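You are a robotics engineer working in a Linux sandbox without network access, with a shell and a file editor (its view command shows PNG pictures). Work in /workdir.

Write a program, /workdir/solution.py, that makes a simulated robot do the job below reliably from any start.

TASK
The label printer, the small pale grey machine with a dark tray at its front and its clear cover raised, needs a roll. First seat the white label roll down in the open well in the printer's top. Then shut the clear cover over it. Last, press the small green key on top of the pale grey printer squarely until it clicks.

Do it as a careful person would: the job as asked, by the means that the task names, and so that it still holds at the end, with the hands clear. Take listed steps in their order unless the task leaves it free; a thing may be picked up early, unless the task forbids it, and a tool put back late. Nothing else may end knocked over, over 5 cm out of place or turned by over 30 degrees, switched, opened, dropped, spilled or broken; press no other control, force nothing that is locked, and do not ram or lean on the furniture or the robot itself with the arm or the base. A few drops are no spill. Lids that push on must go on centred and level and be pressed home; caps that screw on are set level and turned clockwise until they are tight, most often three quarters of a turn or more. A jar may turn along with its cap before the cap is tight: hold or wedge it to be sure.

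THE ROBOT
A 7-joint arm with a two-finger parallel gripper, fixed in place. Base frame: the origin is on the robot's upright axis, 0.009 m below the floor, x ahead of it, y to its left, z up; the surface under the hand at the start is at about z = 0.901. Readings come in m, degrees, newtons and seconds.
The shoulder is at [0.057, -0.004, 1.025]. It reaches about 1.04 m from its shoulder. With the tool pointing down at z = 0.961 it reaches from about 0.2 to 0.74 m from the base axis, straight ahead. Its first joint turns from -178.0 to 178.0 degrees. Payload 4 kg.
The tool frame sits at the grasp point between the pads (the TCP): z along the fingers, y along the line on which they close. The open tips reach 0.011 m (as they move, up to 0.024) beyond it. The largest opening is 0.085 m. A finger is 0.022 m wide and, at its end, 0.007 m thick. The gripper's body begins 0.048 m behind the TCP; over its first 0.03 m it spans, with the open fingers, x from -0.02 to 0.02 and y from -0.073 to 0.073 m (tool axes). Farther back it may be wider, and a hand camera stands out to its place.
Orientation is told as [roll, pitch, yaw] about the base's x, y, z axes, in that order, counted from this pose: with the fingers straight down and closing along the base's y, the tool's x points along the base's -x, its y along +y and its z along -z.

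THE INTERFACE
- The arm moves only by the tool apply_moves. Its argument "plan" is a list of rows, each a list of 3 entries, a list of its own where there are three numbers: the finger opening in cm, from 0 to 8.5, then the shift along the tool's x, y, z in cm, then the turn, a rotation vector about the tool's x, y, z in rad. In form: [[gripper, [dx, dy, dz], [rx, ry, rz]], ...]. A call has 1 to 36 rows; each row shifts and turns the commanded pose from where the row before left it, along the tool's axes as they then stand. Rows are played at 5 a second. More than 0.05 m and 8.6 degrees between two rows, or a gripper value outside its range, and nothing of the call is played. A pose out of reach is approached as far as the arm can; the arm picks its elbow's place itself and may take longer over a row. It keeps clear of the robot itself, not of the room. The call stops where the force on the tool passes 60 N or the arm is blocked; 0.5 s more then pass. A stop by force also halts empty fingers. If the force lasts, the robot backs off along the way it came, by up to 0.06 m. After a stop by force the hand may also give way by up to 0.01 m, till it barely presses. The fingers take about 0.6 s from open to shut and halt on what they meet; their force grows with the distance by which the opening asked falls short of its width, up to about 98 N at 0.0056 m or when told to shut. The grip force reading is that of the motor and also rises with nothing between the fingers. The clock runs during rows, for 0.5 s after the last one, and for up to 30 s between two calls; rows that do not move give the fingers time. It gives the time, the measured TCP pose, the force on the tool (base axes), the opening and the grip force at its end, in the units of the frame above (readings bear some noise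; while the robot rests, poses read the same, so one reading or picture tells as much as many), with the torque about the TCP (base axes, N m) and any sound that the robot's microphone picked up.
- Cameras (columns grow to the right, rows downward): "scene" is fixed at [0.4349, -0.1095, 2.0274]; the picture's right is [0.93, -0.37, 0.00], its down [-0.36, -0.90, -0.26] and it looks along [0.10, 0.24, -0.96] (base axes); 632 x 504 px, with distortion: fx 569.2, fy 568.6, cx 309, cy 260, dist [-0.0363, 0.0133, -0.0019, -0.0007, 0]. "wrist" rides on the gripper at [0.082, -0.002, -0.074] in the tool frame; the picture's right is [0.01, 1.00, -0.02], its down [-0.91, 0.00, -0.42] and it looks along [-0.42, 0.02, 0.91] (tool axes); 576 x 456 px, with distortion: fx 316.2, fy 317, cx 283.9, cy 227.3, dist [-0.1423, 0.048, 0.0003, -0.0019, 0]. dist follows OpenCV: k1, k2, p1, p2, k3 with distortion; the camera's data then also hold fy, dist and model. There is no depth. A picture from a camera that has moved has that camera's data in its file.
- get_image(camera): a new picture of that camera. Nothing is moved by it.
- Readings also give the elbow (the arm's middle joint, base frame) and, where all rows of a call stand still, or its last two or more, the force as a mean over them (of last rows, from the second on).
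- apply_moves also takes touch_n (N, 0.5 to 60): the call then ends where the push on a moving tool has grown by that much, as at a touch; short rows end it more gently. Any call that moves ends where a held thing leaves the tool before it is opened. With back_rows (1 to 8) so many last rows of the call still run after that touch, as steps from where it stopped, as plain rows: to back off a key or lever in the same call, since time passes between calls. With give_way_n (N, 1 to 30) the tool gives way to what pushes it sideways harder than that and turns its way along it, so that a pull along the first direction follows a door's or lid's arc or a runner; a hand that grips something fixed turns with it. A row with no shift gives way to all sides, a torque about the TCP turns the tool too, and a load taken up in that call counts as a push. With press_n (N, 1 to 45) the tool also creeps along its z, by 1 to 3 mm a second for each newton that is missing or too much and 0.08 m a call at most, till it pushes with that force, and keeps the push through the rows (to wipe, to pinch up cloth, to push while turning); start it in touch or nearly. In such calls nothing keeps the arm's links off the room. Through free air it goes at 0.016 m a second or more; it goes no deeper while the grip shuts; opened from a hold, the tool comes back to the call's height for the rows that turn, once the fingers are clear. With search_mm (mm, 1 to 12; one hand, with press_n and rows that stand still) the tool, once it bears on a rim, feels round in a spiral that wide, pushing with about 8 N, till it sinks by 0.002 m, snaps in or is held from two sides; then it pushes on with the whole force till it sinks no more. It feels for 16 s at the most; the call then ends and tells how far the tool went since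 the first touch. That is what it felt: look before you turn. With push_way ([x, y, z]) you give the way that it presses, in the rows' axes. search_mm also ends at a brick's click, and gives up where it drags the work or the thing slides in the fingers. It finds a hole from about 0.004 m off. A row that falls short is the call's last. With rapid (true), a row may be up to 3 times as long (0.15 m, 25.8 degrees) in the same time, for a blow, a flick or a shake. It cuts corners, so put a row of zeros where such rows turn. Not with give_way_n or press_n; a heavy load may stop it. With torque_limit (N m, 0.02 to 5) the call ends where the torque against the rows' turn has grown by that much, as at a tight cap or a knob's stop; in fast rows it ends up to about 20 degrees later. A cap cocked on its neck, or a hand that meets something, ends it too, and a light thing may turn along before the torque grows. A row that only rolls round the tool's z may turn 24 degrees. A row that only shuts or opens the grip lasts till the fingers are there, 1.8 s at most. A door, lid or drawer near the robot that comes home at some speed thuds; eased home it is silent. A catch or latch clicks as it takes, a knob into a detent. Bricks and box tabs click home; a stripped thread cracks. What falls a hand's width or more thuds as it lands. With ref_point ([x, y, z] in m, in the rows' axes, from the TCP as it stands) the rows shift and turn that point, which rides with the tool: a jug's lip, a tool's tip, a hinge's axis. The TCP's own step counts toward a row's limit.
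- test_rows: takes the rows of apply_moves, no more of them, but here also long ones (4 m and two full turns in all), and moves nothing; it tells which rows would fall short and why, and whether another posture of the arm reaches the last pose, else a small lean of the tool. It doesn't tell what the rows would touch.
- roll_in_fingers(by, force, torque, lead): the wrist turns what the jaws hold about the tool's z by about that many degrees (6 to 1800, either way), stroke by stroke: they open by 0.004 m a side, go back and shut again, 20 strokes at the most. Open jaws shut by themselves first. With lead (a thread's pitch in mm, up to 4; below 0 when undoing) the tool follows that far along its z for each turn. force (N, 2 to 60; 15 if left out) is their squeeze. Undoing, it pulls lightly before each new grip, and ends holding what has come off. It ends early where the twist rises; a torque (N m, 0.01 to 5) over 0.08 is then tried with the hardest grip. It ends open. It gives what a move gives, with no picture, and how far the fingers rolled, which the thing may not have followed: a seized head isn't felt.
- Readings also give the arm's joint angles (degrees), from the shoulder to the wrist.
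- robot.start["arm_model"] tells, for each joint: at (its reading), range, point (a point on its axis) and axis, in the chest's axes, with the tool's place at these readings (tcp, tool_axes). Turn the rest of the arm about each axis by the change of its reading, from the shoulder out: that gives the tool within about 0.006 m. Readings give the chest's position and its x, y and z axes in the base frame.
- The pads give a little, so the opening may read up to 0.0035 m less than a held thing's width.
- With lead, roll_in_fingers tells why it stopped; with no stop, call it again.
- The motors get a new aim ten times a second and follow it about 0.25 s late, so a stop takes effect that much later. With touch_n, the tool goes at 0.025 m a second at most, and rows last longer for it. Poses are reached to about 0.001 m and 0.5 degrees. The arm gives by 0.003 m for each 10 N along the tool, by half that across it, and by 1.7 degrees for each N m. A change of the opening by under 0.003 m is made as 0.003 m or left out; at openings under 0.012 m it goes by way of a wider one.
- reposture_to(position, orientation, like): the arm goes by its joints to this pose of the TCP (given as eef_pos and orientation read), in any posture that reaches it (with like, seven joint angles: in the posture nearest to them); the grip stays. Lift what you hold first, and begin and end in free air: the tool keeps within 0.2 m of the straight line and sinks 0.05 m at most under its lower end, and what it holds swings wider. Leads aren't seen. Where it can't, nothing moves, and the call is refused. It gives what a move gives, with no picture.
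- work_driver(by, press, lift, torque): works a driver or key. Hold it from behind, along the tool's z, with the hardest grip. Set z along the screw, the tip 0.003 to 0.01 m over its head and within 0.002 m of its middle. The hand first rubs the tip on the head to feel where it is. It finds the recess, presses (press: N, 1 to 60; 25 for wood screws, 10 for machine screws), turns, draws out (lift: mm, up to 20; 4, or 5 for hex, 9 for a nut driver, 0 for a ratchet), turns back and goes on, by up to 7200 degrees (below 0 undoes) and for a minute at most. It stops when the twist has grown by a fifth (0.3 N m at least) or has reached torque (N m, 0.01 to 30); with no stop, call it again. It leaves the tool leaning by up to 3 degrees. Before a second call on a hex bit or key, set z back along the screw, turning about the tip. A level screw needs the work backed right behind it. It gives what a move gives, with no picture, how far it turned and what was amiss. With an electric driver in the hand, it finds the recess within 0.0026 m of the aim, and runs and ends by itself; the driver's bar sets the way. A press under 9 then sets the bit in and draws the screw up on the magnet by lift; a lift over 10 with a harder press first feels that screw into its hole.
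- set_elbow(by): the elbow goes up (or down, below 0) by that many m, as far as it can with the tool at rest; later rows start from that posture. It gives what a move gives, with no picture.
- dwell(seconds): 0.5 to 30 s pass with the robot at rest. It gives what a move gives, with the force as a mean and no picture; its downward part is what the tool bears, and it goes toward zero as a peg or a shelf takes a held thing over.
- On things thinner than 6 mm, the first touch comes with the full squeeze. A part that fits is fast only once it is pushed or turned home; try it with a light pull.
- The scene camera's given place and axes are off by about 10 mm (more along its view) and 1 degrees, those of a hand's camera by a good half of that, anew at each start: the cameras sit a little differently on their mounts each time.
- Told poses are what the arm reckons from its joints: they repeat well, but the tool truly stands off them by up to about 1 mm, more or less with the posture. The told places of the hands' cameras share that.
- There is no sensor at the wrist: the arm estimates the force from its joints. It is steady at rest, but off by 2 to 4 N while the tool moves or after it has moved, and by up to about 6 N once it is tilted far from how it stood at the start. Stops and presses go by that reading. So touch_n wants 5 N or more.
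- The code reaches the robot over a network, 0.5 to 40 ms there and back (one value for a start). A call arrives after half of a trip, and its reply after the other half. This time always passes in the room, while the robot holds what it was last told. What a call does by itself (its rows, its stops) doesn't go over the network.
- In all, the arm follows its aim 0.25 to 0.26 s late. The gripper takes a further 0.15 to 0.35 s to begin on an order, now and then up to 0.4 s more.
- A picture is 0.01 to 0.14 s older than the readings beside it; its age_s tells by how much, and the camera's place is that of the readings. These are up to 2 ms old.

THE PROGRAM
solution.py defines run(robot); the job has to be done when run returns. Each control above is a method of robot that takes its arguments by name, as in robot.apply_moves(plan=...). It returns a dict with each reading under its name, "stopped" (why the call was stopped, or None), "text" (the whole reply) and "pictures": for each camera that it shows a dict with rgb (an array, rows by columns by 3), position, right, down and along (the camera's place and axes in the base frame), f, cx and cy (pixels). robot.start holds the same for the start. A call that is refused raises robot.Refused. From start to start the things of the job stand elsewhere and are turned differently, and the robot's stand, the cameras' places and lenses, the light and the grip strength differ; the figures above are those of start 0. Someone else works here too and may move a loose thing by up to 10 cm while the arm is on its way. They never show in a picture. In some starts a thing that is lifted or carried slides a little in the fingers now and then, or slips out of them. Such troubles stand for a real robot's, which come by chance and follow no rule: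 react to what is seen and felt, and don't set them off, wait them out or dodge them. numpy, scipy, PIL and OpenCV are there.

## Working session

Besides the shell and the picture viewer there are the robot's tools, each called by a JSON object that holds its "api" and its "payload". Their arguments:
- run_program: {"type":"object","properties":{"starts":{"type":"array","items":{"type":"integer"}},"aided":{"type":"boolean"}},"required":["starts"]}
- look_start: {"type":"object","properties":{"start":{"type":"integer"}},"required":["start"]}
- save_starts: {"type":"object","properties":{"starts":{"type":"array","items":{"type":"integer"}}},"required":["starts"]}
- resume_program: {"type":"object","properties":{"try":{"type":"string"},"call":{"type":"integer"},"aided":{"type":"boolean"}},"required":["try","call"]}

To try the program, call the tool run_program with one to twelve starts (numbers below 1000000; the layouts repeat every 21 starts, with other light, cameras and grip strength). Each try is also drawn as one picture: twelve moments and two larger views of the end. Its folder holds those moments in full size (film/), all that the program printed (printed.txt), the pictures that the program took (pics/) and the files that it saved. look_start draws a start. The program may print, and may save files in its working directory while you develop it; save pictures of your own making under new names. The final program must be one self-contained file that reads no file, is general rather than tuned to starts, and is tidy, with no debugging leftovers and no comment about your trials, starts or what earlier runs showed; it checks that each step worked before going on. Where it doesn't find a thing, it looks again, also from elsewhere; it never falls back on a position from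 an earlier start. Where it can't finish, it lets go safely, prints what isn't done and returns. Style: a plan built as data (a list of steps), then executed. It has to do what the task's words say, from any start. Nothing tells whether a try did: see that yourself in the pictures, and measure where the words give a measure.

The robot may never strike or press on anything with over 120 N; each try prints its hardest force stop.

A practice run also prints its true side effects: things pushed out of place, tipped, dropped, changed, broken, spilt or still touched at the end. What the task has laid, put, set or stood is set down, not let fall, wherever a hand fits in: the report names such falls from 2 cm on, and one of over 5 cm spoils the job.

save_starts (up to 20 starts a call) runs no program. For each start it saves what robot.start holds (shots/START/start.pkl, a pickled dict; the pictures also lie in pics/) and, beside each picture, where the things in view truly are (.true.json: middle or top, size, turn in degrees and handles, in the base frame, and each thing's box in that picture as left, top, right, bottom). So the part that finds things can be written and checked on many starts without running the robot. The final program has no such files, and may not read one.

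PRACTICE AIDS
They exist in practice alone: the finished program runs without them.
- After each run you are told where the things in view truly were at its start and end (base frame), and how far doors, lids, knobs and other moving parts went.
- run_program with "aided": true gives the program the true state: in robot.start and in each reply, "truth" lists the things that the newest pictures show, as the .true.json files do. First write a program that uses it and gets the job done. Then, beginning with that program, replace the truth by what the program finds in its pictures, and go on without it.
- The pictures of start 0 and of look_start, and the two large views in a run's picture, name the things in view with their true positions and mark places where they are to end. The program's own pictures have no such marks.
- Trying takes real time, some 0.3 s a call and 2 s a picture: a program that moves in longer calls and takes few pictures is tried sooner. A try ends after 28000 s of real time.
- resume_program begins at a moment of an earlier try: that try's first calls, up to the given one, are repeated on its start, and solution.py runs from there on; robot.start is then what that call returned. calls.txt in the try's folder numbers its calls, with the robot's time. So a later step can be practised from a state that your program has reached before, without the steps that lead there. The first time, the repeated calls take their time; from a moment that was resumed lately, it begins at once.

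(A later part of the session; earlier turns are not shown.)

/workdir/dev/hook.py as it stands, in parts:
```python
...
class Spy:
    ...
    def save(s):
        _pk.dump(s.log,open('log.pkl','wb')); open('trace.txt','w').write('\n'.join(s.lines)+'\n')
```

{"api": "run_program", "payload": {"starts": [5019,5020,5021,5022,5023,5024,5025,5026,5027,5028,5029,5030]}}

```text
start 5019: the program ran to its end; ended at 95 s after 67 calls; force stops 0; side effects: none; picture: runs/019_start5019/film.png
truly, at the start (base frame, m): label roll middle [0.369, 0.075, 0.929], turned -59.0 degrees; label roll well top [0.807, 0.11, 0.945], turned -85.0 degrees; label roll cover middle [0.861, 0.114, 1.05], turned to 91.5 degrees (shut 0.0, open 100.0); print key middle [0.742, 0.067, 1.009], slid to -0.0 (shut 0.0, open 0.003); guest shampoo bottle middle [0.477, 0.014, 0.944], turned -88.0 degrees; guest tray middle [0.571, -0.141, 0.913], turned -85.0 degrees; guest shower gel bottle middle [0.457, 0.087, 0.944], turned -52.0 degrees; guest shampoo bottle middle [0.555, 0.026, 0.944], turned -89.0 degrees; guest shower gel bottle middle [0.551, 0.075, 0.944], turned -84.0 degrees; air conditioner remote middle [0.57, -0.37, 0.911], turned -65.0 degrees
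truly, at the end (base frame, m): label roll middle [0.803, 0.109, 0.973], turned -85.0 degrees; label roll cover middle [0.807, 0.11, 1.017], turned to -0.0 degrees (shut 0.0, open 100.0); print key middle [0.742, 0.067, 1.009], slid to -0.0 (shut 0.0, open 0.003); guest shower gel bottle middle [0.551, 0.075, 0.944], turned -84.0 degrees; guest shampoo bottle middle [0.555, 0.026, 0.944], turned -89.0 degrees; dental kit box middle [0.623, 0.083, 0.912], turned -87.0 degrees; label printer middle [0.756, 0.105, 0.953], turned -85.0 degrees; wrapped lavender soap middle [0.534, 0.16, 0.909], turned -63.0 degrees; guest shampoo bottle middle [0.477, 0.014, 0.944], turned -88.0 degrees; guest shower gel bottle middle [0.457, 0.087, 0.944], turned -52.0 degrees; door key card middle [0.627, 0.25, 0.902], turned -89.0 degrees; card write key middle [0.753, 0.266, 0.941], slid to -0.0 (shut 0.0, open 0.003); door key card middle [0.549, 0.263, 0.902], turned -88.0 degrees; wrapped lavender soap middle [0.451, 0.168, 0.909], turned -140.0 degrees; door key card middle [0.483, 0.252, 0.902], turned -87.0 degrees; flat number dial middle [0.835, 0.277, 0.947], turned to 60.0 degrees (shut 0.0, open 180.0)
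truly, parts that move: label roll cover turns from 0 (shut) to 100 (open) degrees: 91.5 at the start, -0 to 91.5 on the way, -0 at the end; print key slides from 0 (shut) to 3 (open) mm: -0 at the start, -0 to 3.1 on the way, -0 at the end; card write key slides from 0 (shut) to 3 (open) mm: -0 at the start, -0 to -0 on the way, -0 at the end; flat number dial turns from 0 (shut) to 180 (open) degrees: 60 at the start, 60 to 60 on the way, 60 at the end; uv box lid turns from 0 (shut) to 92 (open) degrees: -0 at the start, -0 to -0 on the way, -0 at the end
Done: the roll is seated, the cover is shut and the key has clicked.

start 5020: the program ran to its end; ended at 98 s after 69 calls; force stops 0; side effects: none; picture: runs/019_start5020/film.png
truly, at the start (base frame, m): label roll middle [0.372, -0.039, 0.839], turned -133.0 degrees; label roll well top [0.756, -0.052, 0.854], turned -92.0 degrees; label roll cover middle [0.81, -0.054, 0.949], turned to 97.5 degrees (shut 0.0, open 100.0); print key middle [0.691, -0.083, 0.913], slid to -0.0 (shut 0.0, open 0.003); guest shampoo bottle middle [0.443, -0.096, 0.854], turned -88.0 degrees; guest shower gel bottle middle [0.466, -0.041, 0.854], turned -94.0 degrees; guest shampoo bottle middle [0.516, -0.098, 0.854], turned -96.0 degrees; guest shower gel bottle middle [0.519, -0.053, 0.854], turned -91.0 degrees; wrapped lavender soap middle [0.442, 0.02, 0.821], turned -114.0 degrees; wrapped lavender soap middle [0.514, 0.02, 0.821], turned -77.0 degrees; dental kit box middle [0.585, -0.055, 0.823], turned -94.0 degrees; guest tray middle [0.511, -0.253, 0.825], turned -92.0 degrees; door key card middle [0.478, 0.116, 0.814], turned -95.0 degrees; door key card middle [0.538, 0.124, 0.814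], turned -86.0 degrees; door key card middle [0.607, 0.097, 0.814], turned -92.0 degrees
truly, at the end (base frame, m): label roll middle [0.752, -0.051, 0.88], turned -92.0 degrees; label roll well top [0.756, -0.052, 0.854], turned -92.0 degrees; label roll cover middle [0.756, -0.052, 0.92], turned to -0.0 degrees (shut 0.0, open 100.0); print key middle [0.691, -0.083, 0.913], slid to -0.0 (shut 0.0, open 0.003); guest shower gel bottle middle [0.519, -0.053, 0.854], turned -91.0 degrees; guest shampoo bottle middle [0.516, -0.098, 0.854], turned -96.0 degrees; dental kit box middle [0.585, -0.055, 0.823], turned -94.0 degrees; label printer middle [0.709, -0.05, 0.861], turned -92.0 degrees; guest shower gel bottle middle [0.466, -0.041, 0.854], turned -94.0 degrees; wrapped lavender soap middle [0.514, 0.02, 0.821], turned -77.0 degrees; guest shampoo bottle middle [0.443, -0.096, 0.854], turned -88.0 degrees; door key card middle [0.607, 0.097, 0.814], turned -92.0 degrees; card write key middle [0.725, 0.097, 0.851], slid to -0.0 (shut 0.0, open 0.003); wrapped lavender soap middle [0.442, 0.02, 0.821], turned -114.0 degrees; door key card middle [0.538, 0.124, 0.814], turned -86.0 degrees; door key card middle [0.478, 0.116, 0.814], turned -95.0 degrees
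truly, parts that move: label roll cover turns from 0 (shut) to 100 (open) degrees: 97.5 at the start, -0 to 97.5 on the way, -0 at the end; print key slides from 0 (shut) to 3 (open) mm: -0 at the start, -0 to 2.9 on the way, -0 at the end; card write key slides from 0 (shut) to 3 (open) mm: -0 at the start, -0 to -0 on the way, -0 at the end; flat number dial turns from 0 (shut) to 180 (open) degrees: 60 at the start, 60 to 60 on the way, 60 at the end; uv box lid turns from 0 (shut) to 92 (open) degrees: -0 at the start, -0 to -0 on the way, -0 at the end
Done: the roll is seated, the cover is shut and the key has clicked.

start 5021: the program ran to its end; ended at 102 s after 72 calls; force stops 0; side effects: none; picture: runs/019_start5021/film.png
truly, at the start (base frame, m): label roll middle [0.366, 0.031, 0.863], turned -68.0 degrees; label roll well top [0.784, 0.044, 0.878], turned -88.0 degrees; label roll cover middle [0.84, 0.046, 0.974], turned to 100.0 degrees (shut 0.0, open 100.0); print key middle [0.721, 0.008, 0.938], slid to -0.0 (shut 0.0, open 0.003); rechargeable cell middle [0.532, 0.355, 0.862], turned -88.0 degrees; door key card middle [0.489, 0.193, 0.838], turned -90.0 degrees; rechargeable cell middle [0.531, 0.394, 0.862], turned -88.0 degrees; rechargeable cell middle [0.529, 0.432, 0.862], turned -88.0 degrees; wrapped lavender soap middle [0.481, 0.108, 0.844], turned -110.0 degrees; door key card middle [0.547, 0.204, 0.838], turned -88.0 degrees; rechargeable cell middle [0.528, 0.471, 0.862], turned -88.0 degrees; guest shower gel bottle middle [0.455, 0.026, 0.878], turned -120.0 degrees; wrapped lavender soap middle [0.554, 0.112, 0.844], turned 115.0 degrees; guest shower gel bottle middle [0.547, 0.047, 0.878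], turned -96.0 degrees; door key card middle [0.607, 0.2, 0.838], turned -93.0 degrees; guest shampoo bottle middle [0.496, -0.025, 0.878], turned -84.0 degrees
truly, at the end (base frame, m): label roll middle [0.78, 0.043, 0.904], turned -88.0 degrees; label roll well top [0.784, 0.044, 0.878], turned -88.0 degrees; label roll cover middle [0.784, 0.044, 0.945], turned to -0.0 degrees (shut 0.0, open 100.0); print key middle [0.721, 0.008, 0.938], slid to -0.0 (shut 0.0, open 0.003); guest shower gel bottle middle [0.547, 0.047, 0.878], turned -96.0 degrees; guest shampoo bottle middle [0.55, -0.014, 0.878], turned -85.0 degrees; dental kit box middle [0.612, 0.028, 0.852], turned -90.0 degrees; label printer middle [0.737, 0.042, 0.886], turned -88.0 degrees; guest shampoo bottle middle [0.496, -0.025, 0.878], turned -84.0 degrees; wrapped lavender soap middle [0.554, 0.112, 0.844], turned 115.0 degrees; guest shower gel bottle middle [0.455, 0.026, 0.878], turned -120.0 degrees; card write key middle [0.741, 0.193, 0.875], slid to -0.0 (shut 0.0, open 0.003); wrapped lavender soap middle [0.481, 0.108, 0.844], turned -110.0 degrees; door key card middle [0.607, 0.2, 0.838], turned -93.0 degrees; door key card middle [0.547, 0.204, 0.838], turned -88.0 degrees; door key card middle [0.489, 0.193, 0.838], turned -90.0 degrees
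truly, parts that move: label roll cover turns from 0 (shut) to 100 (open) degrees: 100 at the start, -0 to 100 on the way, -0 at the end; print key slides from 0 (shut) to 3 (open) mm: -0 at the start, -0 to 2.9 on the way, -0 at the end; card write key slides from 0 (shut) to 3 (open) mm: -0 at the start, -0 to -0 on the way, -0 at the end; flat number dial turns from 0 (shut) to 180 (open) degrees: 60 at the start, 60 to 60 on the way, 60 at the end; uv box lid turns from 0 (shut) to 92 (open) degrees: -0 at the start, -0 to -0 on the way, -0 at the end
Done: the roll is seated, the cover is shut and the key has clicked.

start 5022: the program ran to its end; ended at 142 s after 94 calls; force stops 0; side effects: none; picture: runs/019_start5022/film.png
truly, at the start (base frame, m): label roll middle [0.212, -0.316, 0.821], turned 127.0 degrees; label roll well top [0.485, -0.66, 0.835], turned -141.0 degrees; label roll cover middle [0.515, -0.698, 0.93], turned to 90.3 degrees (shut 0.0, open 100.0); print key middle [0.42, -0.633, 0.893], slid to -0.0 (shut 0.0, open 0.003); guest shower gel bottle middle [0.279, -0.434, 0.833], turned -125.0 degrees; wrapped lavender soap middle [0.324, -0.39, 0.817], turned -136.0 degrees; guest shampoo bottle middle [0.264, -0.48, 0.833], turned -137.0 degrees; guest shower gel bottle middle [0.33, -0.487, 0.833], turned -140.0 degrees; guest shampoo bottle middle [0.295, -0.515, 0.833], turned -145.0 degrees; wrapped lavender soap middle [0.406, -0.429, 0.803], turned -120.0 degrees; door key card middle [0.427, -0.347, 0.796], turned -143.0 degrees; dental kit box middle [0.372, -0.537, 0.804], turned -143.0 degrees; door key card middle [0.461, -0.387, 0.796], turned -143.0 degrees; guest tray middle [0.178, -0.611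, 0.806], turned -141.0 degrees
truly, at the end (base frame, m): label roll middle [0.482, -0.658, 0.86], turned -141.0 degrees; label roll well top [0.485, -0.661, 0.835], turned -141.0 degrees; label roll cover middle [0.485, -0.661, 0.9], turned to -0.0 degrees (shut 0.0, open 100.0); print key middle [0.42, -0.633, 0.893], slid to -0.0 (shut 0.0, open 0.003); guest shower gel bottle middle [0.33, -0.487, 0.833], turned -140.0 degrees; guest shampoo bottle middle [0.295, -0.515, 0.833], turned -145.0 degrees; dental kit box middle [0.372, -0.537, 0.804], turned -143.0 degrees; label printer middle [0.456, -0.625, 0.842], turned -141.0 degrees; guest shampoo bottle middle [0.264, -0.48, 0.833], turned -137.0 degrees; guest shower gel bottle middle [0.279, -0.434, 0.833], turned -125.0 degrees; wrapped lavender soap middle [0.406, -0.429, 0.803], turned -120.0 degrees; wrapped lavender soap middle [0.324, -0.39, 0.817], turned -136.0 degrees; card write key middle [0.575, -0.541, 0.832], slid to -0.0 (shut 0.0, open 0.003); door key card middle [0.51, -0.439, 0.796], turned -146.0 degrees; door key card middle [0.461, -0.387, 0.796], turned -143.0 degrees; door key card middle [0.427, -0.347, 0.796], turned -143.0 degrees
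truly, parts that move: label roll cover turns from 0 (shut) to 100 (open) degrees: 90.3 at the start, -0 to 90.3 on the way, -0 at the end; print key slides from 0 (shut) to 3 (open) mm: -0 at the start, -0 to 2.8 on the way, -0 at the end; card write key slides from 0 (shut) to 3 (open) mm: -0 at the start, -0 to -0 on the way, -0 at the end; flat number dial turns from 0 (shut) to 180 (open) degrees: 60 at the start, 60 to 60 on the way, 60 at the end; uv box lid turns from 0 (shut) to 92 (open) degrees: -0 at the start, -0 to -0 on the way, -0 at the end
Could not pick up the roll: the hand met something on its way down
Done: the roll is seated, the cover is shut and the key has clicked.

start 5023: the program ran to its end; ended at 109 s after 75 calls; force stops 0; side effects: none; picture: runs/019_start5023/film.png
truly, at the start (base frame, m): label roll middle [0.333, -0.047, 0.93], turned -162.0 degrees; label roll well top [0.762, -0.081, 0.946], turned -97.0 degrees; label roll cover middle [0.823, -0.088, 1.051], turned to 100.0 degrees (shut 0.0, open 100.0); print key middle [0.689, -0.109, 1.011], slid to -0.0 (shut 0.0, open 0.003); guest shampoo bottle middle [0.43, -0.114, 0.947], turned -82.0 degrees; guest shower gel bottle middle [0.449, -0.055, 0.947], turned -98.0 degrees; guest shampoo bottle middle [0.495, -0.111, 0.947], turned -101.0 degrees; guest shower gel bottle middle [0.502, -0.062, 0.947], turned -95.0 degrees; guest tray middle [0.486, -0.288, 0.913], turned -49.0 degrees; wrapped lavender soap middle [0.451, 0.049, 0.91], turned -108.0 degrees; wrapped lavender soap middle [0.522, 0.005, 0.91], turned -95.0 degrees; dental kit box middle [0.575, -0.069, 0.913], turned -99.0 degrees
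truly, at the end (base frame, m): label roll middle [0.762, -0.081, 0.976], turned -97.0 degrees; label roll well top [0.762, -0.081, 0.946], turned -97.0 degrees; label roll cover middle [0.762, -0.081, 1.019], turned to -0.0 degrees (shut 0.0, open 100.0); print key middle [0.689, -0.109, 1.011], slid to -0.0 (shut 0.0, open 0.003); guest shower gel bottle middle [0.502, -0.062, 0.947], turned -95.0 degrees; guest shampoo bottle middle [0.495, -0.111, 0.947], turned -101.0 degrees; dental kit box middle [0.575, -0.069, 0.913], turned -99.0 degrees; label printer middle [0.711, -0.075, 0.955], turned -97.0 degrees; guest shower gel bottle middle [0.449, -0.055, 0.947], turned -98.0 degrees; wrapped lavender soap middle [0.522, 0.005, 0.91], turned -95.0 degrees; guest shampoo bottle middle [0.43, -0.114, 0.947], turned -82.0 degrees; door key card middle [0.612, 0.098, 0.903], turned -93.0 degrees; card write key middle [0.741, 0.086, 0.943], slid to -0.0 (shut 0.0, open 0.003); wrapped lavender soap middle [0.451, 0.049, 0.91], turned -108.0 degrees; door key card middle [0.535, 0.124, 0.903], turned -96.0 degrees; door key card middle [0.471, 0.127, 0.903], turned -99.0 degrees
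truly, parts that move: label roll cover turns from 0 (shut) to 100 (open) degrees: 100 at the start, -0 to 100 on the way, -0 at the end; print key slides from 0 (shut) to 3 (open) mm: -0 at the start, -0 to 3.2 on the way, -0 at the end; card write key slides from 0 (shut) to 3 (open) mm: -0 at the start, -0 to -0 on the way, -0 at the end; flat number dial turns from 0 (shut) to 180 (open) degrees: 60 at the start, 60 to 60 on the way, 60 at the end; uv box lid turns from 0 (shut) to 92 (open) degrees: -0 at the start, -0 to -0 on the way, -0 at the end
Could not pick up the roll: the roll is no longer where it was seen
Done: the roll is seated, the cover is shut and the key has clicked.

start 5024: the program ran to its end; ended at 91 s after 63 calls; force stops 0; side effects: none; picture: runs/019_start5024/film.png
truly, at the start (base frame, m): label roll middle [0.433, -0.017, 0.826], turned 43.0 degrees; label roll well top [0.808, 0.048, 0.84], turned -85.0 degrees; label roll cover middle [0.858, 0.052, 0.934], turned to 93.3 degrees (shut 0.0, open 100.0); print key middle [0.75, 0.009, 0.898], slid to -0.0 (shut 0.0, open 0.003); guest shampoo bottle middle [0.507, -0.047, 0.841], turned -37.0 degrees; guest tray middle [0.589, -0.174, 0.811], turned -41.0 degrees; guest shower gel bottle middle [0.507, 0.015, 0.841], turned -63.0 degrees
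truly, at the end (base frame, m): label roll middle [0.806, 0.048, 0.866], turned 96.0 degrees; label roll well top [0.809, 0.048, 0.84], turned -84.0 degrees; label roll cover middle [0.809, 0.048, 0.905], turned to -0.0 degrees (shut 0.0, open 100.0); print key middle [0.751, 0.01, 0.898], slid to -0.0 (shut 0.0, open 0.003); guest shower gel bottle middle [0.58, 0.016, 0.841], turned -83.0 degrees; guest shampoo bottle middle [0.583, -0.028, 0.841], turned -89.0 degrees; dental kit box middle [0.645, 0.023, 0.81], turned -87.0 degrees; label printer middle [0.764, 0.044, 0.848], turned -84.0 degrees; wrapped lavender soap middle [0.585, 0.077, 0.809], turned -83.0 degrees; guest shampoo bottle middle [0.507, -0.047, 0.841], turned -37.0 degrees; wrapped lavender soap middle [0.522, 0.085, 0.809], turned -60.0 degrees; card write key middle [0.76, 0.188, 0.837], slid to -0.0 (shut 0.0, open 0.003); door key card middle [0.653, 0.179, 0.802], turned -87.0 degrees; door key card middle [0.583, 0.181, 0.802], turned -87.0 degrees; door key card middle [0.518, 0.173, 0.802], turned -87.0 degrees; label printer plug middle [0.958, 0.043, 0.959], turned -85.0 degrees
truly, parts that move: label roll cover turns from 0 (shut) to 100 (open) degrees: 93.3 at the start, -0 to 93.3 on the way, -0 at the end; print key slides from 0 (shut) to 3 (open) mm: -0 at the start, -0 to 2.8 on the way, -0 at the end; card write key slides from 0 (shut) to 3 (open) mm: -0 at the start, -0 to -0 on the way, -0 at the end; flat number dial turns from 0 (shut) to 180 (open) degrees: 60 at the start, 60 to 60 on the way, 60 at the end; uv box lid turns from 0 (shut) to 92 (open) degrees: -0 at the start, -0 to -0 on the way, -0 at the end
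Done: the roll is seated, the cover is shut and the key has clicked.

start 5025: the program ran to its end; ended at 131 s after 86 calls; force stops 0; side effects: none; picture: runs/019_start5025/film.png
truly, at the start (base frame, m): label roll middle [0.402, -0.097, 0.813], turned -177.0 degrees; label roll well top [0.798, -0.11, 0.827], turned -94.0 degrees; label roll cover middle [0.845, -0.114, 0.921], turned to 89.8 degrees (shut 0.0, open 100.0); print key middle [0.734, -0.139, 0.884], slid to -0.0 (shut 0.0, open 0.003); guest shampoo bottle middle [0.517, -0.148, 0.827], turned -90.0 degrees; guest shower gel bottle middle [0.501, -0.086, 0.827], turned -79.0 degrees; guest shampoo bottle middle [0.564, -0.149, 0.827], turned -98.0 degrees; guest shower gel bottle middle [0.568, -0.105, 0.827], turned -93.0 degrees; guest tray middle [0.54, -0.301, 0.798], turned -93.0 degrees; wrapped lavender soap middle [0.486, -0.013, 0.796], turned -41.0 degrees
truly, at the end (base frame, m): label roll middle [0.796, -0.111, 0.853], turned -94.0 degrees; label roll well top [0.798, -0.111, 0.827], turned -94.0 degrees; label roll cover middle [0.798, -0.111, 0.891], turned to -0.0 degrees (shut 0.0, open 100.0); print key middle [0.734, -0.139, 0.884], slid to -0.0 (shut 0.0, open 0.003); guest shower gel bottle middle [0.568, -0.105, 0.827], turned -93.0 degrees; guest shampoo bottle middle [0.564, -0.149, 0.827], turned -98.0 degrees; dental kit box middle [0.632, -0.108, 0.797], turned -96.0 degrees; label printer middle [0.753, -0.107, 0.834], turned -94.0 degrees; wrapped lavender soap middle [0.582, -0.045, 0.796], turned -93.0 degrees; guest shampoo bottle middle [0.517, -0.148, 0.827], turned -90.0 degrees; guest shower gel bottle middle [0.501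, -0.086, 0.827], turned -79.0 degrees; card write key middle [0.772, 0.035, 0.824], slid to -0.0 (shut 0.0, open 0.003); door key card middle [0.658, 0.056, 0.789], turned -93.0 degrees; door key card middle [0.587, 0.046, 0.789], turned -90.0 degrees; wrapped lavender soap middle [0.486, -0.013, 0.796], turned -41.0 degrees; door key card middle [0.533, 0.06, 0.789], turned -96.0 degrees
truly, parts that move: label roll cover turns from 0 (shut) to 100 (open) degrees: 89.8 at the start, -0 to 89.8 on the way, -0 at the end; print key slides from 0 (shut) to 3 (open) mm: -0 at the start, -0 to 2.8 on the way, -0 at the end; card write key slides from 0 (shut) to 3 (open) mm: -0 at the start, -0 to -0 on the way, -0 at the end; flat number dial turns from 0 (shut) to 180 (open) degrees: 60 at the start, 60 to 60 on the way, 60 at the end; uv box lid turns from 0 (shut) to 92 (open) degrees: -0 at the start, -0 to -0 on the way, -0 at the end; remote's power button slides from 0 (shut) to 1 (open) mm: -0 at the start, -0 to -0 on the way, -0 at the end
Could not pick up the roll: the roll is no longer where it was seen
Done: the roll is seated, the cover is shut and the key has clicked.

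start 5026: the program ran to its end; ended at 91 s after 65 calls; force stops 0; side effects: none; picture: runs/019_start5026/film.png
truly, at the start (base frame, m): label roll middle [0.371, -0.043, 0.922], turned -81.0 degrees; label roll well top [0.802, -0.036, 0.938], turned -89.0 degrees; label roll cover middle [0.859, -0.036, 1.043], turned to 94.0 degrees (shut 0.0, open 100.0); print key middle [0.734, -0.073, 1.002], slid to -0.0 (shut 0.0, open 0.003); guest shower gel bottle middle [0.492, -0.05, 0.938], turned -91.0 degrees; guest shampoo bottle middle [0.449, -0.086, 0.938], turned -120.0 degrees; wrapped lavender soap middle [0.492, 0.061, 0.902], turned -107.0 degrees; door key card middle [0.49, 0.131, 0.895], turned -92.0 degrees; guest shower gel bottle middle [0.544, -0.05, 0.938], turned -88.0 degrees; guest shampoo bottle middle [0.515, -0.106, 0.938], turned -99.0 degrees; wrapped lavender soap middle [0.555, 0.018, 0.902], turned -88.0 degrees; door key card middle [0.552, 0.136, 0.895], turned -86.0 degrees; dental kit box middle [0.617, -0.049, 0.909], turned -91.0 degrees; door key card middle [0.621, 0.138, 0.895], turned -87.0 degrees; rechargeable cell middle [0.54, 0.305, 0.92], turned -89.0 degrees; rechargeable cell middle [0.54, 0.346, 0.92], turned -89.0 degrees
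truly, at the end (base frame, m): label roll middle [0.8, -0.036, 0.967], turned -90.0 degrees; label roll cover middle [0.804, -0.036, 1.01], turned to -0.0 degrees (shut 0.0, open 100.0); print key middle [0.735, -0.073, 1.002], slid to -0.0 (shut 0.0, open 0.003); guest shower gel bottle middle [0.544, -0.05, 0.938], turned -88.0 degrees; dental kit box middle [0.617, -0.049, 0.909], turned -91.0 degrees; label printer middle [0.753, -0.037, 0.946], turned -89.0 degrees; guest shampoo bottle middle [0.515, -0.106, 0.938], turned -99.0 degrees; wrapped lavender soap middle [0.555, 0.018, 0.902], turned -88.0 degrees; guest shampoo bottle middle [0.449, -0.086, 0.938], turned -120.0 degrees; card write key middle [0.761, 0.125, 0.934], slid to -0.0 (shut 0.0, open 0.003); wrapped lavender soap middle [0.492, 0.061, 0.902], turned -107.0 degrees; door key card middle [0.621, 0.138, 0.895], turned -87.0 degrees; door key card middle [0.552, 0.136, 0.895], turned -86.0 degrees; door key card middle [0.49, 0.131, 0.895], turned -92.0 degrees; flat number dial middle [0.844, 0.129, 0.939], turned to 60.0 degrees (shut 0.0, open 180.0); label printer plug middle [0.969, -0.055, 1.071], turned -89.0 degrees
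truly, parts that move: label roll cover turns from 0 (shut) to 100 (open) degrees: 94 at the start, -0 to 94 on the way, -0 at the end; print key slides from 0 (shut) to 3 (open) mm: -0 at the start, -0 to 3.1 on the way, -0 at the end; card write key slides from 0 (shut) to 3 (open) mm: -0 at the start, -0 to -0 on the way, -0 at the end; flat number dial turns from 0 (shut) to 180 (open) degrees: 60 at the start, 60 to 60 on the way, 60 at the end; uv box lid turns from 0 (shut) to 92 (open) degrees: -0 at the start, -0 to -0 on the way, -0 at the end
Done: the roll is seated, the cover is shut and the key has clicked.

start 5027: the program ran to its end; ended at 92 s after 65 calls; force stops 0; side effects: none; picture: runs/019_start5027/film.png
truly, at the start (base frame, m): label roll middle [0.303, -0.022, 0.924], turned -66.0 degrees; label roll well top [0.765, -0.088, 0.94], turned -95.0 degrees; label roll cover middle [0.825, -0.094, 1.043], turned to 100.0 degrees (shut 0.0, open 100.0); print key middle [0.694, -0.118, 1.004], slid to -0.0 (shut 0.0, open 0.003); rechargeable cell middle [0.539, 0.275, 0.922], turned -95.0 degrees; rechargeable cell middle [0.543, 0.316, 0.922], turned -95.0 degrees; door key card middle [0.472, 0.108, 0.897], turned -97.0 degrees; rechargeable cell middle [0.546, 0.357, 0.922], turned -95.0 degrees; rechargeable cell middle [0.55, 0.398, 0.922], turned -95.0 degrees; wrapped lavender soap middle [0.419, -0.004, 0.922], turned -84.0 degrees; door key card middle [0.545, 0.092, 0.897], turned -97.0 degrees; wrapped lavender soap middle [0.503, -0.003, 0.905], turned -90.0 degrees; guest shower gel bottle middle [0.456, -0.071, 0.94], turned -96.0 degrees; door key card middle [0.608, 0.083, 0.897], turned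 -93.0 degrees; guest shower gel bottle middle [0.508, -0.077, 0.94], turned -94.0 degrees
truly, at the end (base frame, m): label roll middle [0.761, -0.089, 0.968], turned -95.0 degrees; label roll well top [0.765, -0.089, 0.94], turned -95.0 degrees; label roll cover middle [0.765, -0.089, 1.011], turned to -0.0 degrees (shut 0.0, open 100.0); print key middle [0.694, -0.119, 1.004], slid to -0.0 (shut 0.0, open 0.003); guest shower gel bottle middle [0.508, -0.077, 0.94], turned -94.0 degrees; dental kit box middle [0.58, -0.082, 0.906], turned -97.0 degrees; guest shampoo bottle middle [0.481, -0.132, 0.94], turned -109.0 degrees; label printer middle [0.715, -0.084, 0.948], turned -95.0 degrees; guest shower gel bottle middle [0.456, -0.071, 0.94], turned -96.0 degrees; wrapped lavender soap middle [0.503, -0.003, 0.905], turned -90.0 degrees; guest shampoo bottle middle [0.417, -0.113, 0.94], turned -48.0 degrees; wrapped lavender soap middle [0.419, -0.004, 0.922], turned -84.0 degrees; door key card middle [0.608, 0.083, 0.897], turned -93.0 degrees; card write key middle [0.74, 0.075, 0.936], slid to -0.0 (shut 0.0, open 0.003); door key card middle [0.545, 0.092, 0.897], turned -97.0 degrees; door key card middle [0.472, 0.108, 0.897], turned -97.0 degrees
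truly, parts that move: label roll cover turns from 0 (shut) to 100 (open) degrees: 100 at the start, -0 to 100 on the way, -0 at the end; print key slides from 0 (shut) to 3 (open) mm: -0 at the start, -0 to 3.1 on the way, -0 at the end; card write key slides from 0 (shut) to 3 (open) mm: -0 at the start, -0 to -0 on the way, -0 at the end; flat number dial turns from 0 (shut) to 180 (open) degrees: 60 at the start, 60 to 60 on the way, 60 at the end; uv box lid turns from 0 (shut) to 92 (open) degrees: -0 at the start, -0 to -0 on the way, -0 at the end
Done: the roll is seated, the cover is shut and the key has clicked.

start 5028: the program ran to its end; ended at 102 s after 75 calls; force stops 0; side effects: none; picture: runs/019_start5028/film.png
truly, at the start (base frame, m): label roll middle [0.007, -0.334, 0.951], turned -7.0 degrees; label roll well top [0.043, -0.764, 0.967], turned -173.0 degrees; label roll cover middle [0.05, -0.826, 1.073], turned to 100.0 degrees (shut 0.0, open 100.0); print key middle [-0.002, -0.699, 1.032], slid to -0.0 (shut 0.0, open 0.003); guest shampoo bottle middle [-0.071, -0.429, 0.965], turned -162.0 degrees; guest shower gel bottle middle [0.015, -0.406, 0.965], turned -132.0 degrees; guest shampoo bottle middle [-0.05, -0.508, 0.965], turned -177.0 degrees; guest shower gel bottle middle [0.001, -0.503, 0.965], turned -172.0 degrees; wrapped lavender soap middle [0.089, -0.439, 0.93], turned -156.0 degrees; wrapped lavender soap middle [0.071, -0.507, 0.93], turned -172.0 degrees; dental kit box middle [0.01, -0.577, 0.933], turned 5.0 degrees; guest tray middle [-0.221, -0.529, 0.933], turned -173.0 degrees; door key card middle [0.18, -0.428, 0.922], turned -176.0 degrees; door key card middle [0.174,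 -0.503, 0.922], turned -170.0 degrees
truly, at the end (base frame, m): label roll middle [0.043, -0.761, 0.995], turned 7.0 degrees; label roll cover middle [0.043, -0.765, 1.04], turned to -0.0 degrees (shut 0.0, open 100.0); print key middle [-0.002, -0.699, 1.032], slid to -0.0 (shut 0.0, open 0.003); guest shower gel bottle middle [0.001, -0.503, 0.965], turned -172.0 degrees; guest shampoo bottle middle [-0.05, -0.508, 0.965], turned -177.0 degrees; dental kit box middle [0.01, -0.577, 0.933], turned 5.0 degrees; label printer middle [0.037, -0.713, 0.975], turned -173.0 degrees; wrapped lavender soap middle [0.071, -0.507, 0.93], turned -172.0 degrees; guest shower gel bottle middle [0.015, -0.406, 0.965], turned -132.0 degrees; guest shampoo bottle middle [-0.071, -0.429, 0.965], turned -162.0 degrees; wrapped lavender soap middle [0.089, -0.439, 0.93], turned -156.0 degrees; card write key middle [0.203, -0.705, 0.963], slid to -0.0 (shut 0.0, open 0.003); door key card middle [0.174, -0.503, 0.922], turned -170.0 degrees; door key card middle [0.204, -0.563, 0.922], turned -171.0 degrees; door key card middle [0.18, -0.428, 0.922], turned -176.0 degrees; flat number dial middle [0.216, -0.789, 0.968], turned to 60.0 degrees (shut 0.0, open 180.0)
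truly, parts that move: label roll cover turns from 0 (shut) to 100 (open) degrees: 100 at the start, -0 to 100 on the way, -0 at the end; print key slides from 0 (shut) to 3 (open) mm: -0 at the start, -0 to 3.2 on the way, -0 at the end; card write key slides from 0 (shut) to 3 (open) mm: -0 at the start, -0 to -0 on the way, -0 at the end; flat number dial turns from 0 (shut) to 180 (open) degrees: 60 at the start, 60 to 60 on the way, 60 at the end; uv box lid turns from 0 (shut) to 92 (open) degrees: -0 at the start, -0 to -0 on the way, -0 at the end
Could not pick up the roll: the roll is no longer where it was seen
Done: the roll is seated, the cover is shut and the key has clicked.

start 5029: the program ran to its end; ended at 98 s after 72 calls; force stops 0; side effects: none; picture: runs/019_start5029/film.png
truly, at the start (base frame, m): label roll middle [0.405, 0.053, 0.856], turned -57.0 degrees; label roll well top [0.812, 0.05, 0.87], turned -86.0 degrees; label roll cover middle [0.862, 0.053, 0.968], turned to 90.5 degrees (shut 0.0, open 100.0); print key middle [0.751, 0.012, 0.929], slid to -0.0 (shut 0.0, open 0.003); door key card middle [0.515, 0.188, 0.83], turned -88.0 degrees; wrapped lavender soap middle [0.498, 0.096, 0.852], turned -118.0 degrees; rechargeable cell middle [0.553, 0.35, 0.854], turned -86.0 degrees; rechargeable cell middle [0.55, 0.389, 0.854], turned -86.0 degrees; rechargeable cell middle [0.547, 0.427, 0.854], turned -86.0 degrees
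truly, at the end (base frame, m): label roll middle [0.809, 0.049, 0.896], turned -86.0 degrees; label roll well top [0.812, 0.05, 0.87], turned -86.0 degrees; label roll cover middle [0.813, 0.05, 0.937], turned to -0.0 degrees (shut 0.0, open 100.0); print key middle [0.751, 0.012, 0.929], slid to -0.0 (shut 0.0, open 0.003); dental kit box middle [0.642, 0.028, 0.839], turned -88.0 degrees; guest shower gel bottle middle [0.557, 0.018, 0.866], turned -86.0 degrees; guest shampoo bottle middle [0.576, -0.032, 0.866], turned -96.0 degrees; label printer middle [0.766, 0.046, 0.878], turned -86.0 degrees; wrapped lavender soap middle [0.581, 0.086, 0.837], turned -85.0 degrees; guest shampoo bottle middle [0.513, -0.031, 0.866], turned -88.0 degrees; guest shower gel bottle middle [0.497, 0.02, 0.866], turned -74.0 degrees; wrapped lavender soap middle [0.498, 0.096, 0.852], turned -118.0 degrees; door key card middle [0.642, 0.181, 0.83], turned -90.0 degrees; card write key middle [0.766, 0.196, 0.867], slid to -0.0 (shut 0.0, open 0.003); door key card middle [0.586, 0.179, 0.83], turned -85.0 degrees; door key card middle [0.515, 0.188, 0.83], turned -88.0 degrees
truly, parts that move: label roll cover turns from 0 (shut) to 100 (open) degrees: 90.5 at the start, -0 to 90.5 on the way, -0 at the end; print key slides from 0 (shut) to 3 (open) mm: -0 at the start, -0 to 2.9 on the way, -0 at the end; card write key slides from 0 (shut) to 3 (open) mm: -0 at the start, -0 to -0 on the way, -0 at the end; flat number dial turns from 0 (shut) to 180 (open) degrees: 60 at the start, 60 to 60 on the way, 60 at the end; uv box lid turns from 0 (shut) to 92 (open) degrees: -0 at the start, -0 to -0 on the way, -0 at the end
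Done: the roll is seated, the cover is shut and the key has clicked.

start 5030: the program ran to its end; ended at 95 s after 68 calls; force stops 0; side effects: none; picture: runs/019_start5030/film.png
truly, at the start (base frame, m): label roll middle [0.271, 0.066, 0.917], turned 2.0 degrees; label roll well top [0.75, 0.027, 0.932], turned -90.0 degrees; label roll cover middle [0.804, 0.027, 1.038], turned to 90.3 degrees (shut 0.0, open 100.0); print key middle [0.681, -0.009, 0.996], slid to -0.0 (shut 0.0, open 0.003); door key card middle [0.442, 0.2, 0.889], turned -93.0 degrees; wrapped lavender soap middle [0.437, 0.109, 0.897], turned -103.0 degrees; rechargeable cell middle [0.495, 0.372, 0.915], turned -90.0 degrees; guest shower gel bottle middle [0.398, 0.012, 0.933], turned -64.0 degrees; door key card middle [0.504, 0.205, 0.889], turned -86.0 degrees; rechargeable cell middle [0.495, 0.414, 0.915], turned -90.0 degrees; wrapped lavender soap middle [0.505, 0.086, 0.897], turned -89.0 degrees; rechargeable cell middle [0.496, 0.456, 0.915], turned -90.0 degrees; guest shower gel bottle middle [0.493, 0.018, 0.933], turned -89.0 degrees; guest shampoo bottle middle [0.439, -0.034, 0.933], turned -86.0 degrees; door key card middle [0.575, 0.2, 0.889], turned -94.0 degrees; rechargeable cell middle [0.496, 0.497, 0.915], turned -90.0 degrees
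truly, at the end (base frame, m): label roll middle [0.747, 0.029, 0.96], turned -90.0 degrees; label roll well top [0.751, 0.029, 0.932], turned -90.0 degrees; label roll cover middle [0.751, 0.029, 1.004], turned to -0.0 degrees (shut 0.0, open 100.0); print key middle [0.682, -0.007, 0.996], slid to -0.0 (shut 0.0, open 0.003); guest shower gel bottle middle [0.493, 0.018, 0.933], turned -89.0 degrees; guest shampoo bottle middle [0.491, -0.032, 0.933], turned -95.0 degrees; dental kit box middle [0.565, 0.018, 0.899], turned -92.0 degrees; label printer middle [0.7, 0.029, 0.941], turned -90.0 degrees; wrapped lavender soap middle [0.505, 0.086, 0.897], turned -89.0 degrees; guest shampoo bottle middle [0.439, -0.034, 0.933], turned -86.0 degrees; guest shower gel bottle middle [0.398, 0.012, 0.933], turned -64.0 degrees; wrapped lavender soap middle [0.437, 0.109, 0.897], turned -103.0 degrees; card write key middle [0.712, 0.189, 0.929], slid to -0.0 (shut 0.0, open 0.003); door key card middle [0.575, 0.2, 0.889], turned -94.0 degrees; door key card middle [0.504, 0.205, 0.889], turned -86.0 degrees; door key card middle [0.442, 0.2, 0.889], turned -93.0 degrees
truly, parts that move: label roll cover turns from 0 (shut) to 100 (open) degrees: 90.3 at the start, -0 to 90.4 on the way, -0 at the end; print key slides from 0 (shut) to 3 (open) mm: -0 at the start, -0 to 3.1 on the way, -0 at the end; card write key slides from 0 (shut) to 3 (open) mm: -0 at the start, -0 to -0 on the way, -0 at the end; flat number dial turns from 0 (shut) to 180 (open) degrees: 60 at the start, 60 to 60 on the way, 60 at the end; uv box lid turns from 0 (shut) to 92 (open) degrees: -0 at the start, -0 to -0 on the way, -0 at the end
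Done: the roll is seated, the cover is shut and the key has clicked.
```

View /workdir/runs/019_start5022/film.png

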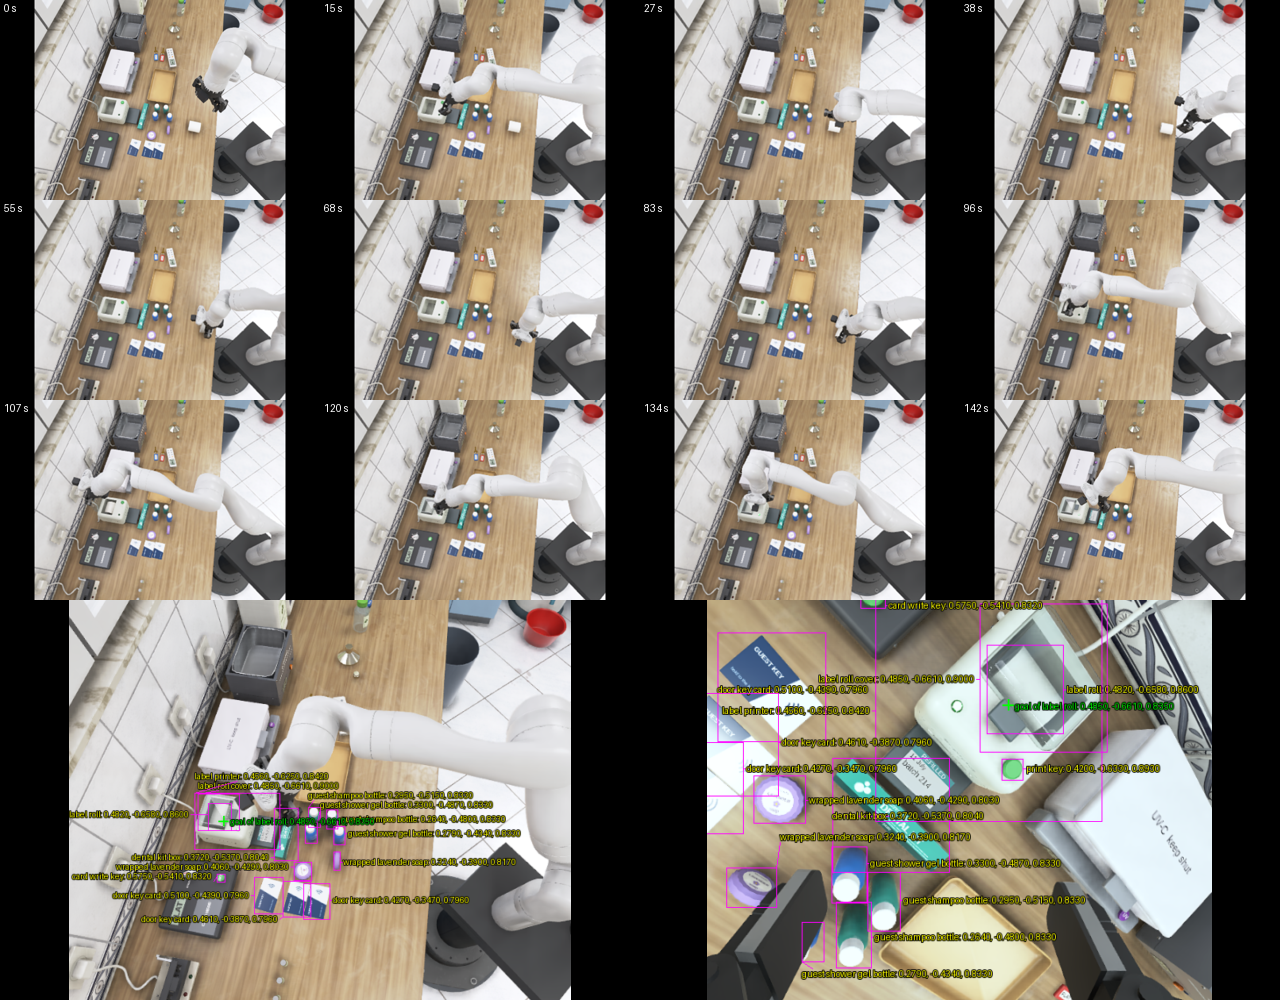

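```bash
cd /workdir && cat runs/019_start5022/printed.txt; cut -c1-220 runs/019_start5022/calls.txt | head -60; ls runs/019_start5022/pics | head -80
```

```text
Could not pick up the roll: the hand met something on its way down
Done: the roll is seated, the cover is shut and the key has clicked.
1 1.5 s apply_moves
2 7.9 s reposture_to
3 7.9 s get_image
4 9.4 s apply_moves
5 9.4 s get_image
6 10.4 s apply_moves
7 10.4 s get_image
8 12.7 s apply_moves
9 12.7 s get_image
10 14.9 s apply_moves
11 15.0 s get_image
12 17.2 s apply_moves
13 17.2 s get_image
14 21.3 s apply_moves
15 21.3 s get_image
16 24.9 s apply_moves
17 24.9 s get_image
18 26.6 s apply_moves
19 31.0 s apply_moves
20 32.6 s apply_moves
21 33.9 s apply_moves
22 36.8 s apply_moves
23 36.9 s get_image
24 38.4 s apply_moves
25 38.4 s get_image
26 42.1 s apply_moves
27 42.1 s get_image
28 47.0 s apply_moves
29 47.0 s get_image
30 49.4 s apply_moves
31 49.4 s get_image
32 51.0 s apply_moves
33 55.3 s apply_moves
34 55.3 s get_image
35 56.7 s apply_moves
36 58.4 s apply_moves
37 61.1 s apply_moves
38 67.7 s apply_moves
39 68.8 s apply_moves
40 70.5 s apply_moves
41 71.8 s apply_moves
42 75.0 s apply_moves
43 75.0 s get_image
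44 76.9 s apply_moves
45 76.9 s get_image
46 78.3 s apply_moves
47 82.6 s apply_moves
48 82.7 s get_image
49 84.5 s apply_moves
50 86.2 s apply_moves
51 86.2 s get_image
52 89.3 s apply_moves
53 89.3 s get_image
54 91.5 s apply_moves
55 91.5 s get_image
56 95.8 s apply_moves
57 96.5 s apply_moves
58 98.1 s apply_moves
59 99.4 s apply_moves
60 100.7 s apply_moves
000_scene.json
000_scene.png
000_wrist.json
000_wrist.png
004_wrist.json
004_wrist.png
006_wrist.json
006_wrist.png
008_wrist.json
008_wrist.png
010_wrist.json
010_wrist.png
013_wrist.json
013_wrist.png
015_wrist.json
015_wrist.png
018_wrist.json
018_wrist.png
020_wrist.json
020_wrist.png
028_wrist.json
028_wrist.png
031_wrist.json
031_wrist.png
033_wrist.json
033_wrist.png
036_wrist.json
036_wrist.png
038_wrist.json
038_wrist.png
042_wrist.json
042_wrist.png
054_wrist.json
054_wrist.png
056_wrist.json
056_wrist.png
060_wrist.json
060_wrist.png
063_wrist.json
063_wrist.png
066_wrist.json
066_wrist.png
068_wrist.json
068_wrist.png
077_wrist.json
077_wrist.png
098_wrist.json
098_wrist.png
```

```bash
cd /workdir && python3 -c "
from PIL import Image, ImageDraw
n=['018','020','028','031','033','036','038','042','054','056','060','063']
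W,H=432,342
im=Image.new('RGB',(W*4,H*3))
for i,k in enumerate(n):
    a=Image.open(f'runs/019_start5022/pics/{k}_wrist.png').convert('RGB').resize((W,H))
    ImageDraw.Draw(a).text((4,4),k,fill=(255,0,0))
    im.paste(a,((i%4)*W,(i//4)*H))
im.save('dev/m5022.png')
"; grep -n "met something on its way down" -B70 -A40 solution.py
```

```text
813-                return True
814-        return False
815-
816-    def find_roll(self):
817-        if self.roll and np.linalg.norm((self.roll.centre - self.printer.rim)[:2]) < 0.1:
818-            self.seated = lies_in_well(self.look_at_printer(), self.printer)
819-            if self.seated:
820-                return
821-        for least_score in (CLEAR_SIGHT, FAINT_SIGHT):
822-            for place in self.places_to_search():
823-                if 0.1 < self.arm.radius(place) < 0.85 and self.sight_roll(place, least_score):
824-                    centred = np.linalg.norm((self.roll.centre - place)[:2]) < 0.05
825-                    if centred or self.sight_roll(self.roll.centre, least_score):
826-                        return
827-        raise Failed("no roll is in sight")
828-
829-    # ---- taking the roll
830-
831-    @property
832-    def travel_height(self):
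833-        return self.printer.rim[2] + 0.085
834-
835-    def aloft(self, pose):
836-        return raised(pose, max(self.travel_height - pose[0][2], 0.03))
837-
838-    def outward(self, heading):
839-        """This heading or its opposite, whichever leads away from the arm at the roll."""
840-        bearing = self.arm.bearing(self.roll.centre)
841-        return bearing + wrap(heading - bearing, 180)
842-
843-    def end_grasp(self, heading):
844-        """The fingers on the roll's ends, so near its top that they hardly need to enter the well."""
845-        roll = self.roll
846-        heading += wrap(roll.heading + 90 - heading, 180)
847-        in_hand = heel(roll.length) + attitude(0, WELL_LEAN).T @ [0.006, 0, GRIP_DEPTH - roll.radius]
848-        poses = [(roll.centre - axes @ in_hand, axes) for axes in (attitude(heading, lean) for lean in (12, 0, -12))]
849-        return next((pose for pose in poses if self.arm.reaches(*pose)), poses[-1])
850-
851-    def side_grasp(self, heading):
852-        """The fingers on the roll's round side: from above if it lies, aslant if it stands."""
853-        roll = self.roll
854-        axes = attitude(heading, TIPPING_LEAN if roll.upright else 0)
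855-        grip_point = roll.centre + UP * (0.008 if roll.upright else 0.0)
856-        return grip_point - axes[:, 2] * (tip_reach(2 * roll.radius) - 0.009), axes
857-
858-    def crowding(self, pose, width, views):
859-        """How many points of the opened hand, at this pose, lie where something may stand."""
860-        points = pose[0] + hand_points(width + GRIP_CLEARANCE) @ pose[1].T
861-        points = points[points[:, 2] < self.printer.rim[2]]
862-        return int(np.sum(~seen_free(points, views, self.white, np.r_[self.roll.centre[:2], self.printer.table])))
863-
864-    def confirm_roll(self, views):
865-        """Refine the roll's place from two views, of which the later has to show it still there."""
866-        roll = fit_roll(views, self.roll, (0.01, 0.01, 0.01, 0.1, 0.1), (8, 4, 2))[0]
867-        latest, support = fit_roll(views[-1:], roll, (0.002, 0.002, 0.002, 0.02, 0.02), (3, 2))
868-        moved = max(np.linalg.norm((roll.centre - self.roll.centre)[:2]), np.linalg.norm(latest.centre - roll.centre))
869-        flat = roll.centre[2] < self.printer.table + 0.015
870-        if support < 0.5 or flat or moved > 0.008:
871-            raise RollLost("the roll is no longer where it was seen")
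872-        self.roll = roll
873-
874-    def take_roll(self, grasp, heading, width):
875-        """Go down around the roll, making sure on the way that it is still there, grip it and lift it."""
876-        arm = self.arm
877-        arm.move(raised(grasp(heading), 0.095))
878-        near = self.look()
879-        self.confirm_roll([self.roll_view, near])
880-        self.pick_pose = grasp(heading)
881-        arm.grip(width + GRIP_CLEARANCE)
882-        if arm.feel(raised(self.pick_pose, 0.07), self.pick_pose, step=0.01):
883:            raise RollLost("the hand met something on its way down")
884-        self.confirm_roll([near, self.look()])
885-        arm.grip(width - GRIP_SQUEEZE)
886-        if abs(arm.width - width) > 0.0045:
887-            raise RollLost("the fingers did not close on the roll")
888-        in_hand = self.roll.seen_from(arm.pose)
889-        self.held, self.held_width = in_hand._replace(centre=in_hand.centre * [1, 0, 1]), arm.width
890-        self.carry(self.aloft(arm.aim))
891-
892-    def check_hold(self):
893-        if self.held:
894-            self.roll = self.held.carried_to(self.arm.pose)
895-        if not self.held or self.arm.width < (self.held_width + self.arm.opening) / 2:
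896-            self.held = None
897-            raise RollLost("the roll has slipped out of the fingers")
898-
899-    def carry(self, *poses):
900-        try:
901-            self.arm.move(*poses, step=0.025)
902-        finally:
903-            self.check_hold()
904-
905-    def release(self):
906-        """Open the fingers a little. If their backs jam on something, ease them, rise a little and open again."""
907-        arm, width = self.arm, self.arm.width
908-        self.held = None
909-        arm.grip(width + 0.005)
910-        for _ in range(3):
911-            if arm.width < arm.opening - 0.0006:
912-                arm.grip(width + 0.0005)
913-                arm.ease_up(0.003)
914-                arm.grip(width + 0.005)
915-
916-    def set_down(self, pose):
917-        """Lower the held roll at a pose until the desk bears it, and leave it there."""
918-        self.carry(self.aloft(pose))
919-        self.arm.feel(raised(pose, -0.006), step=0.01)
920-        self.check_hold()
921-        self.release()
922-        self.back_off()
923-
```

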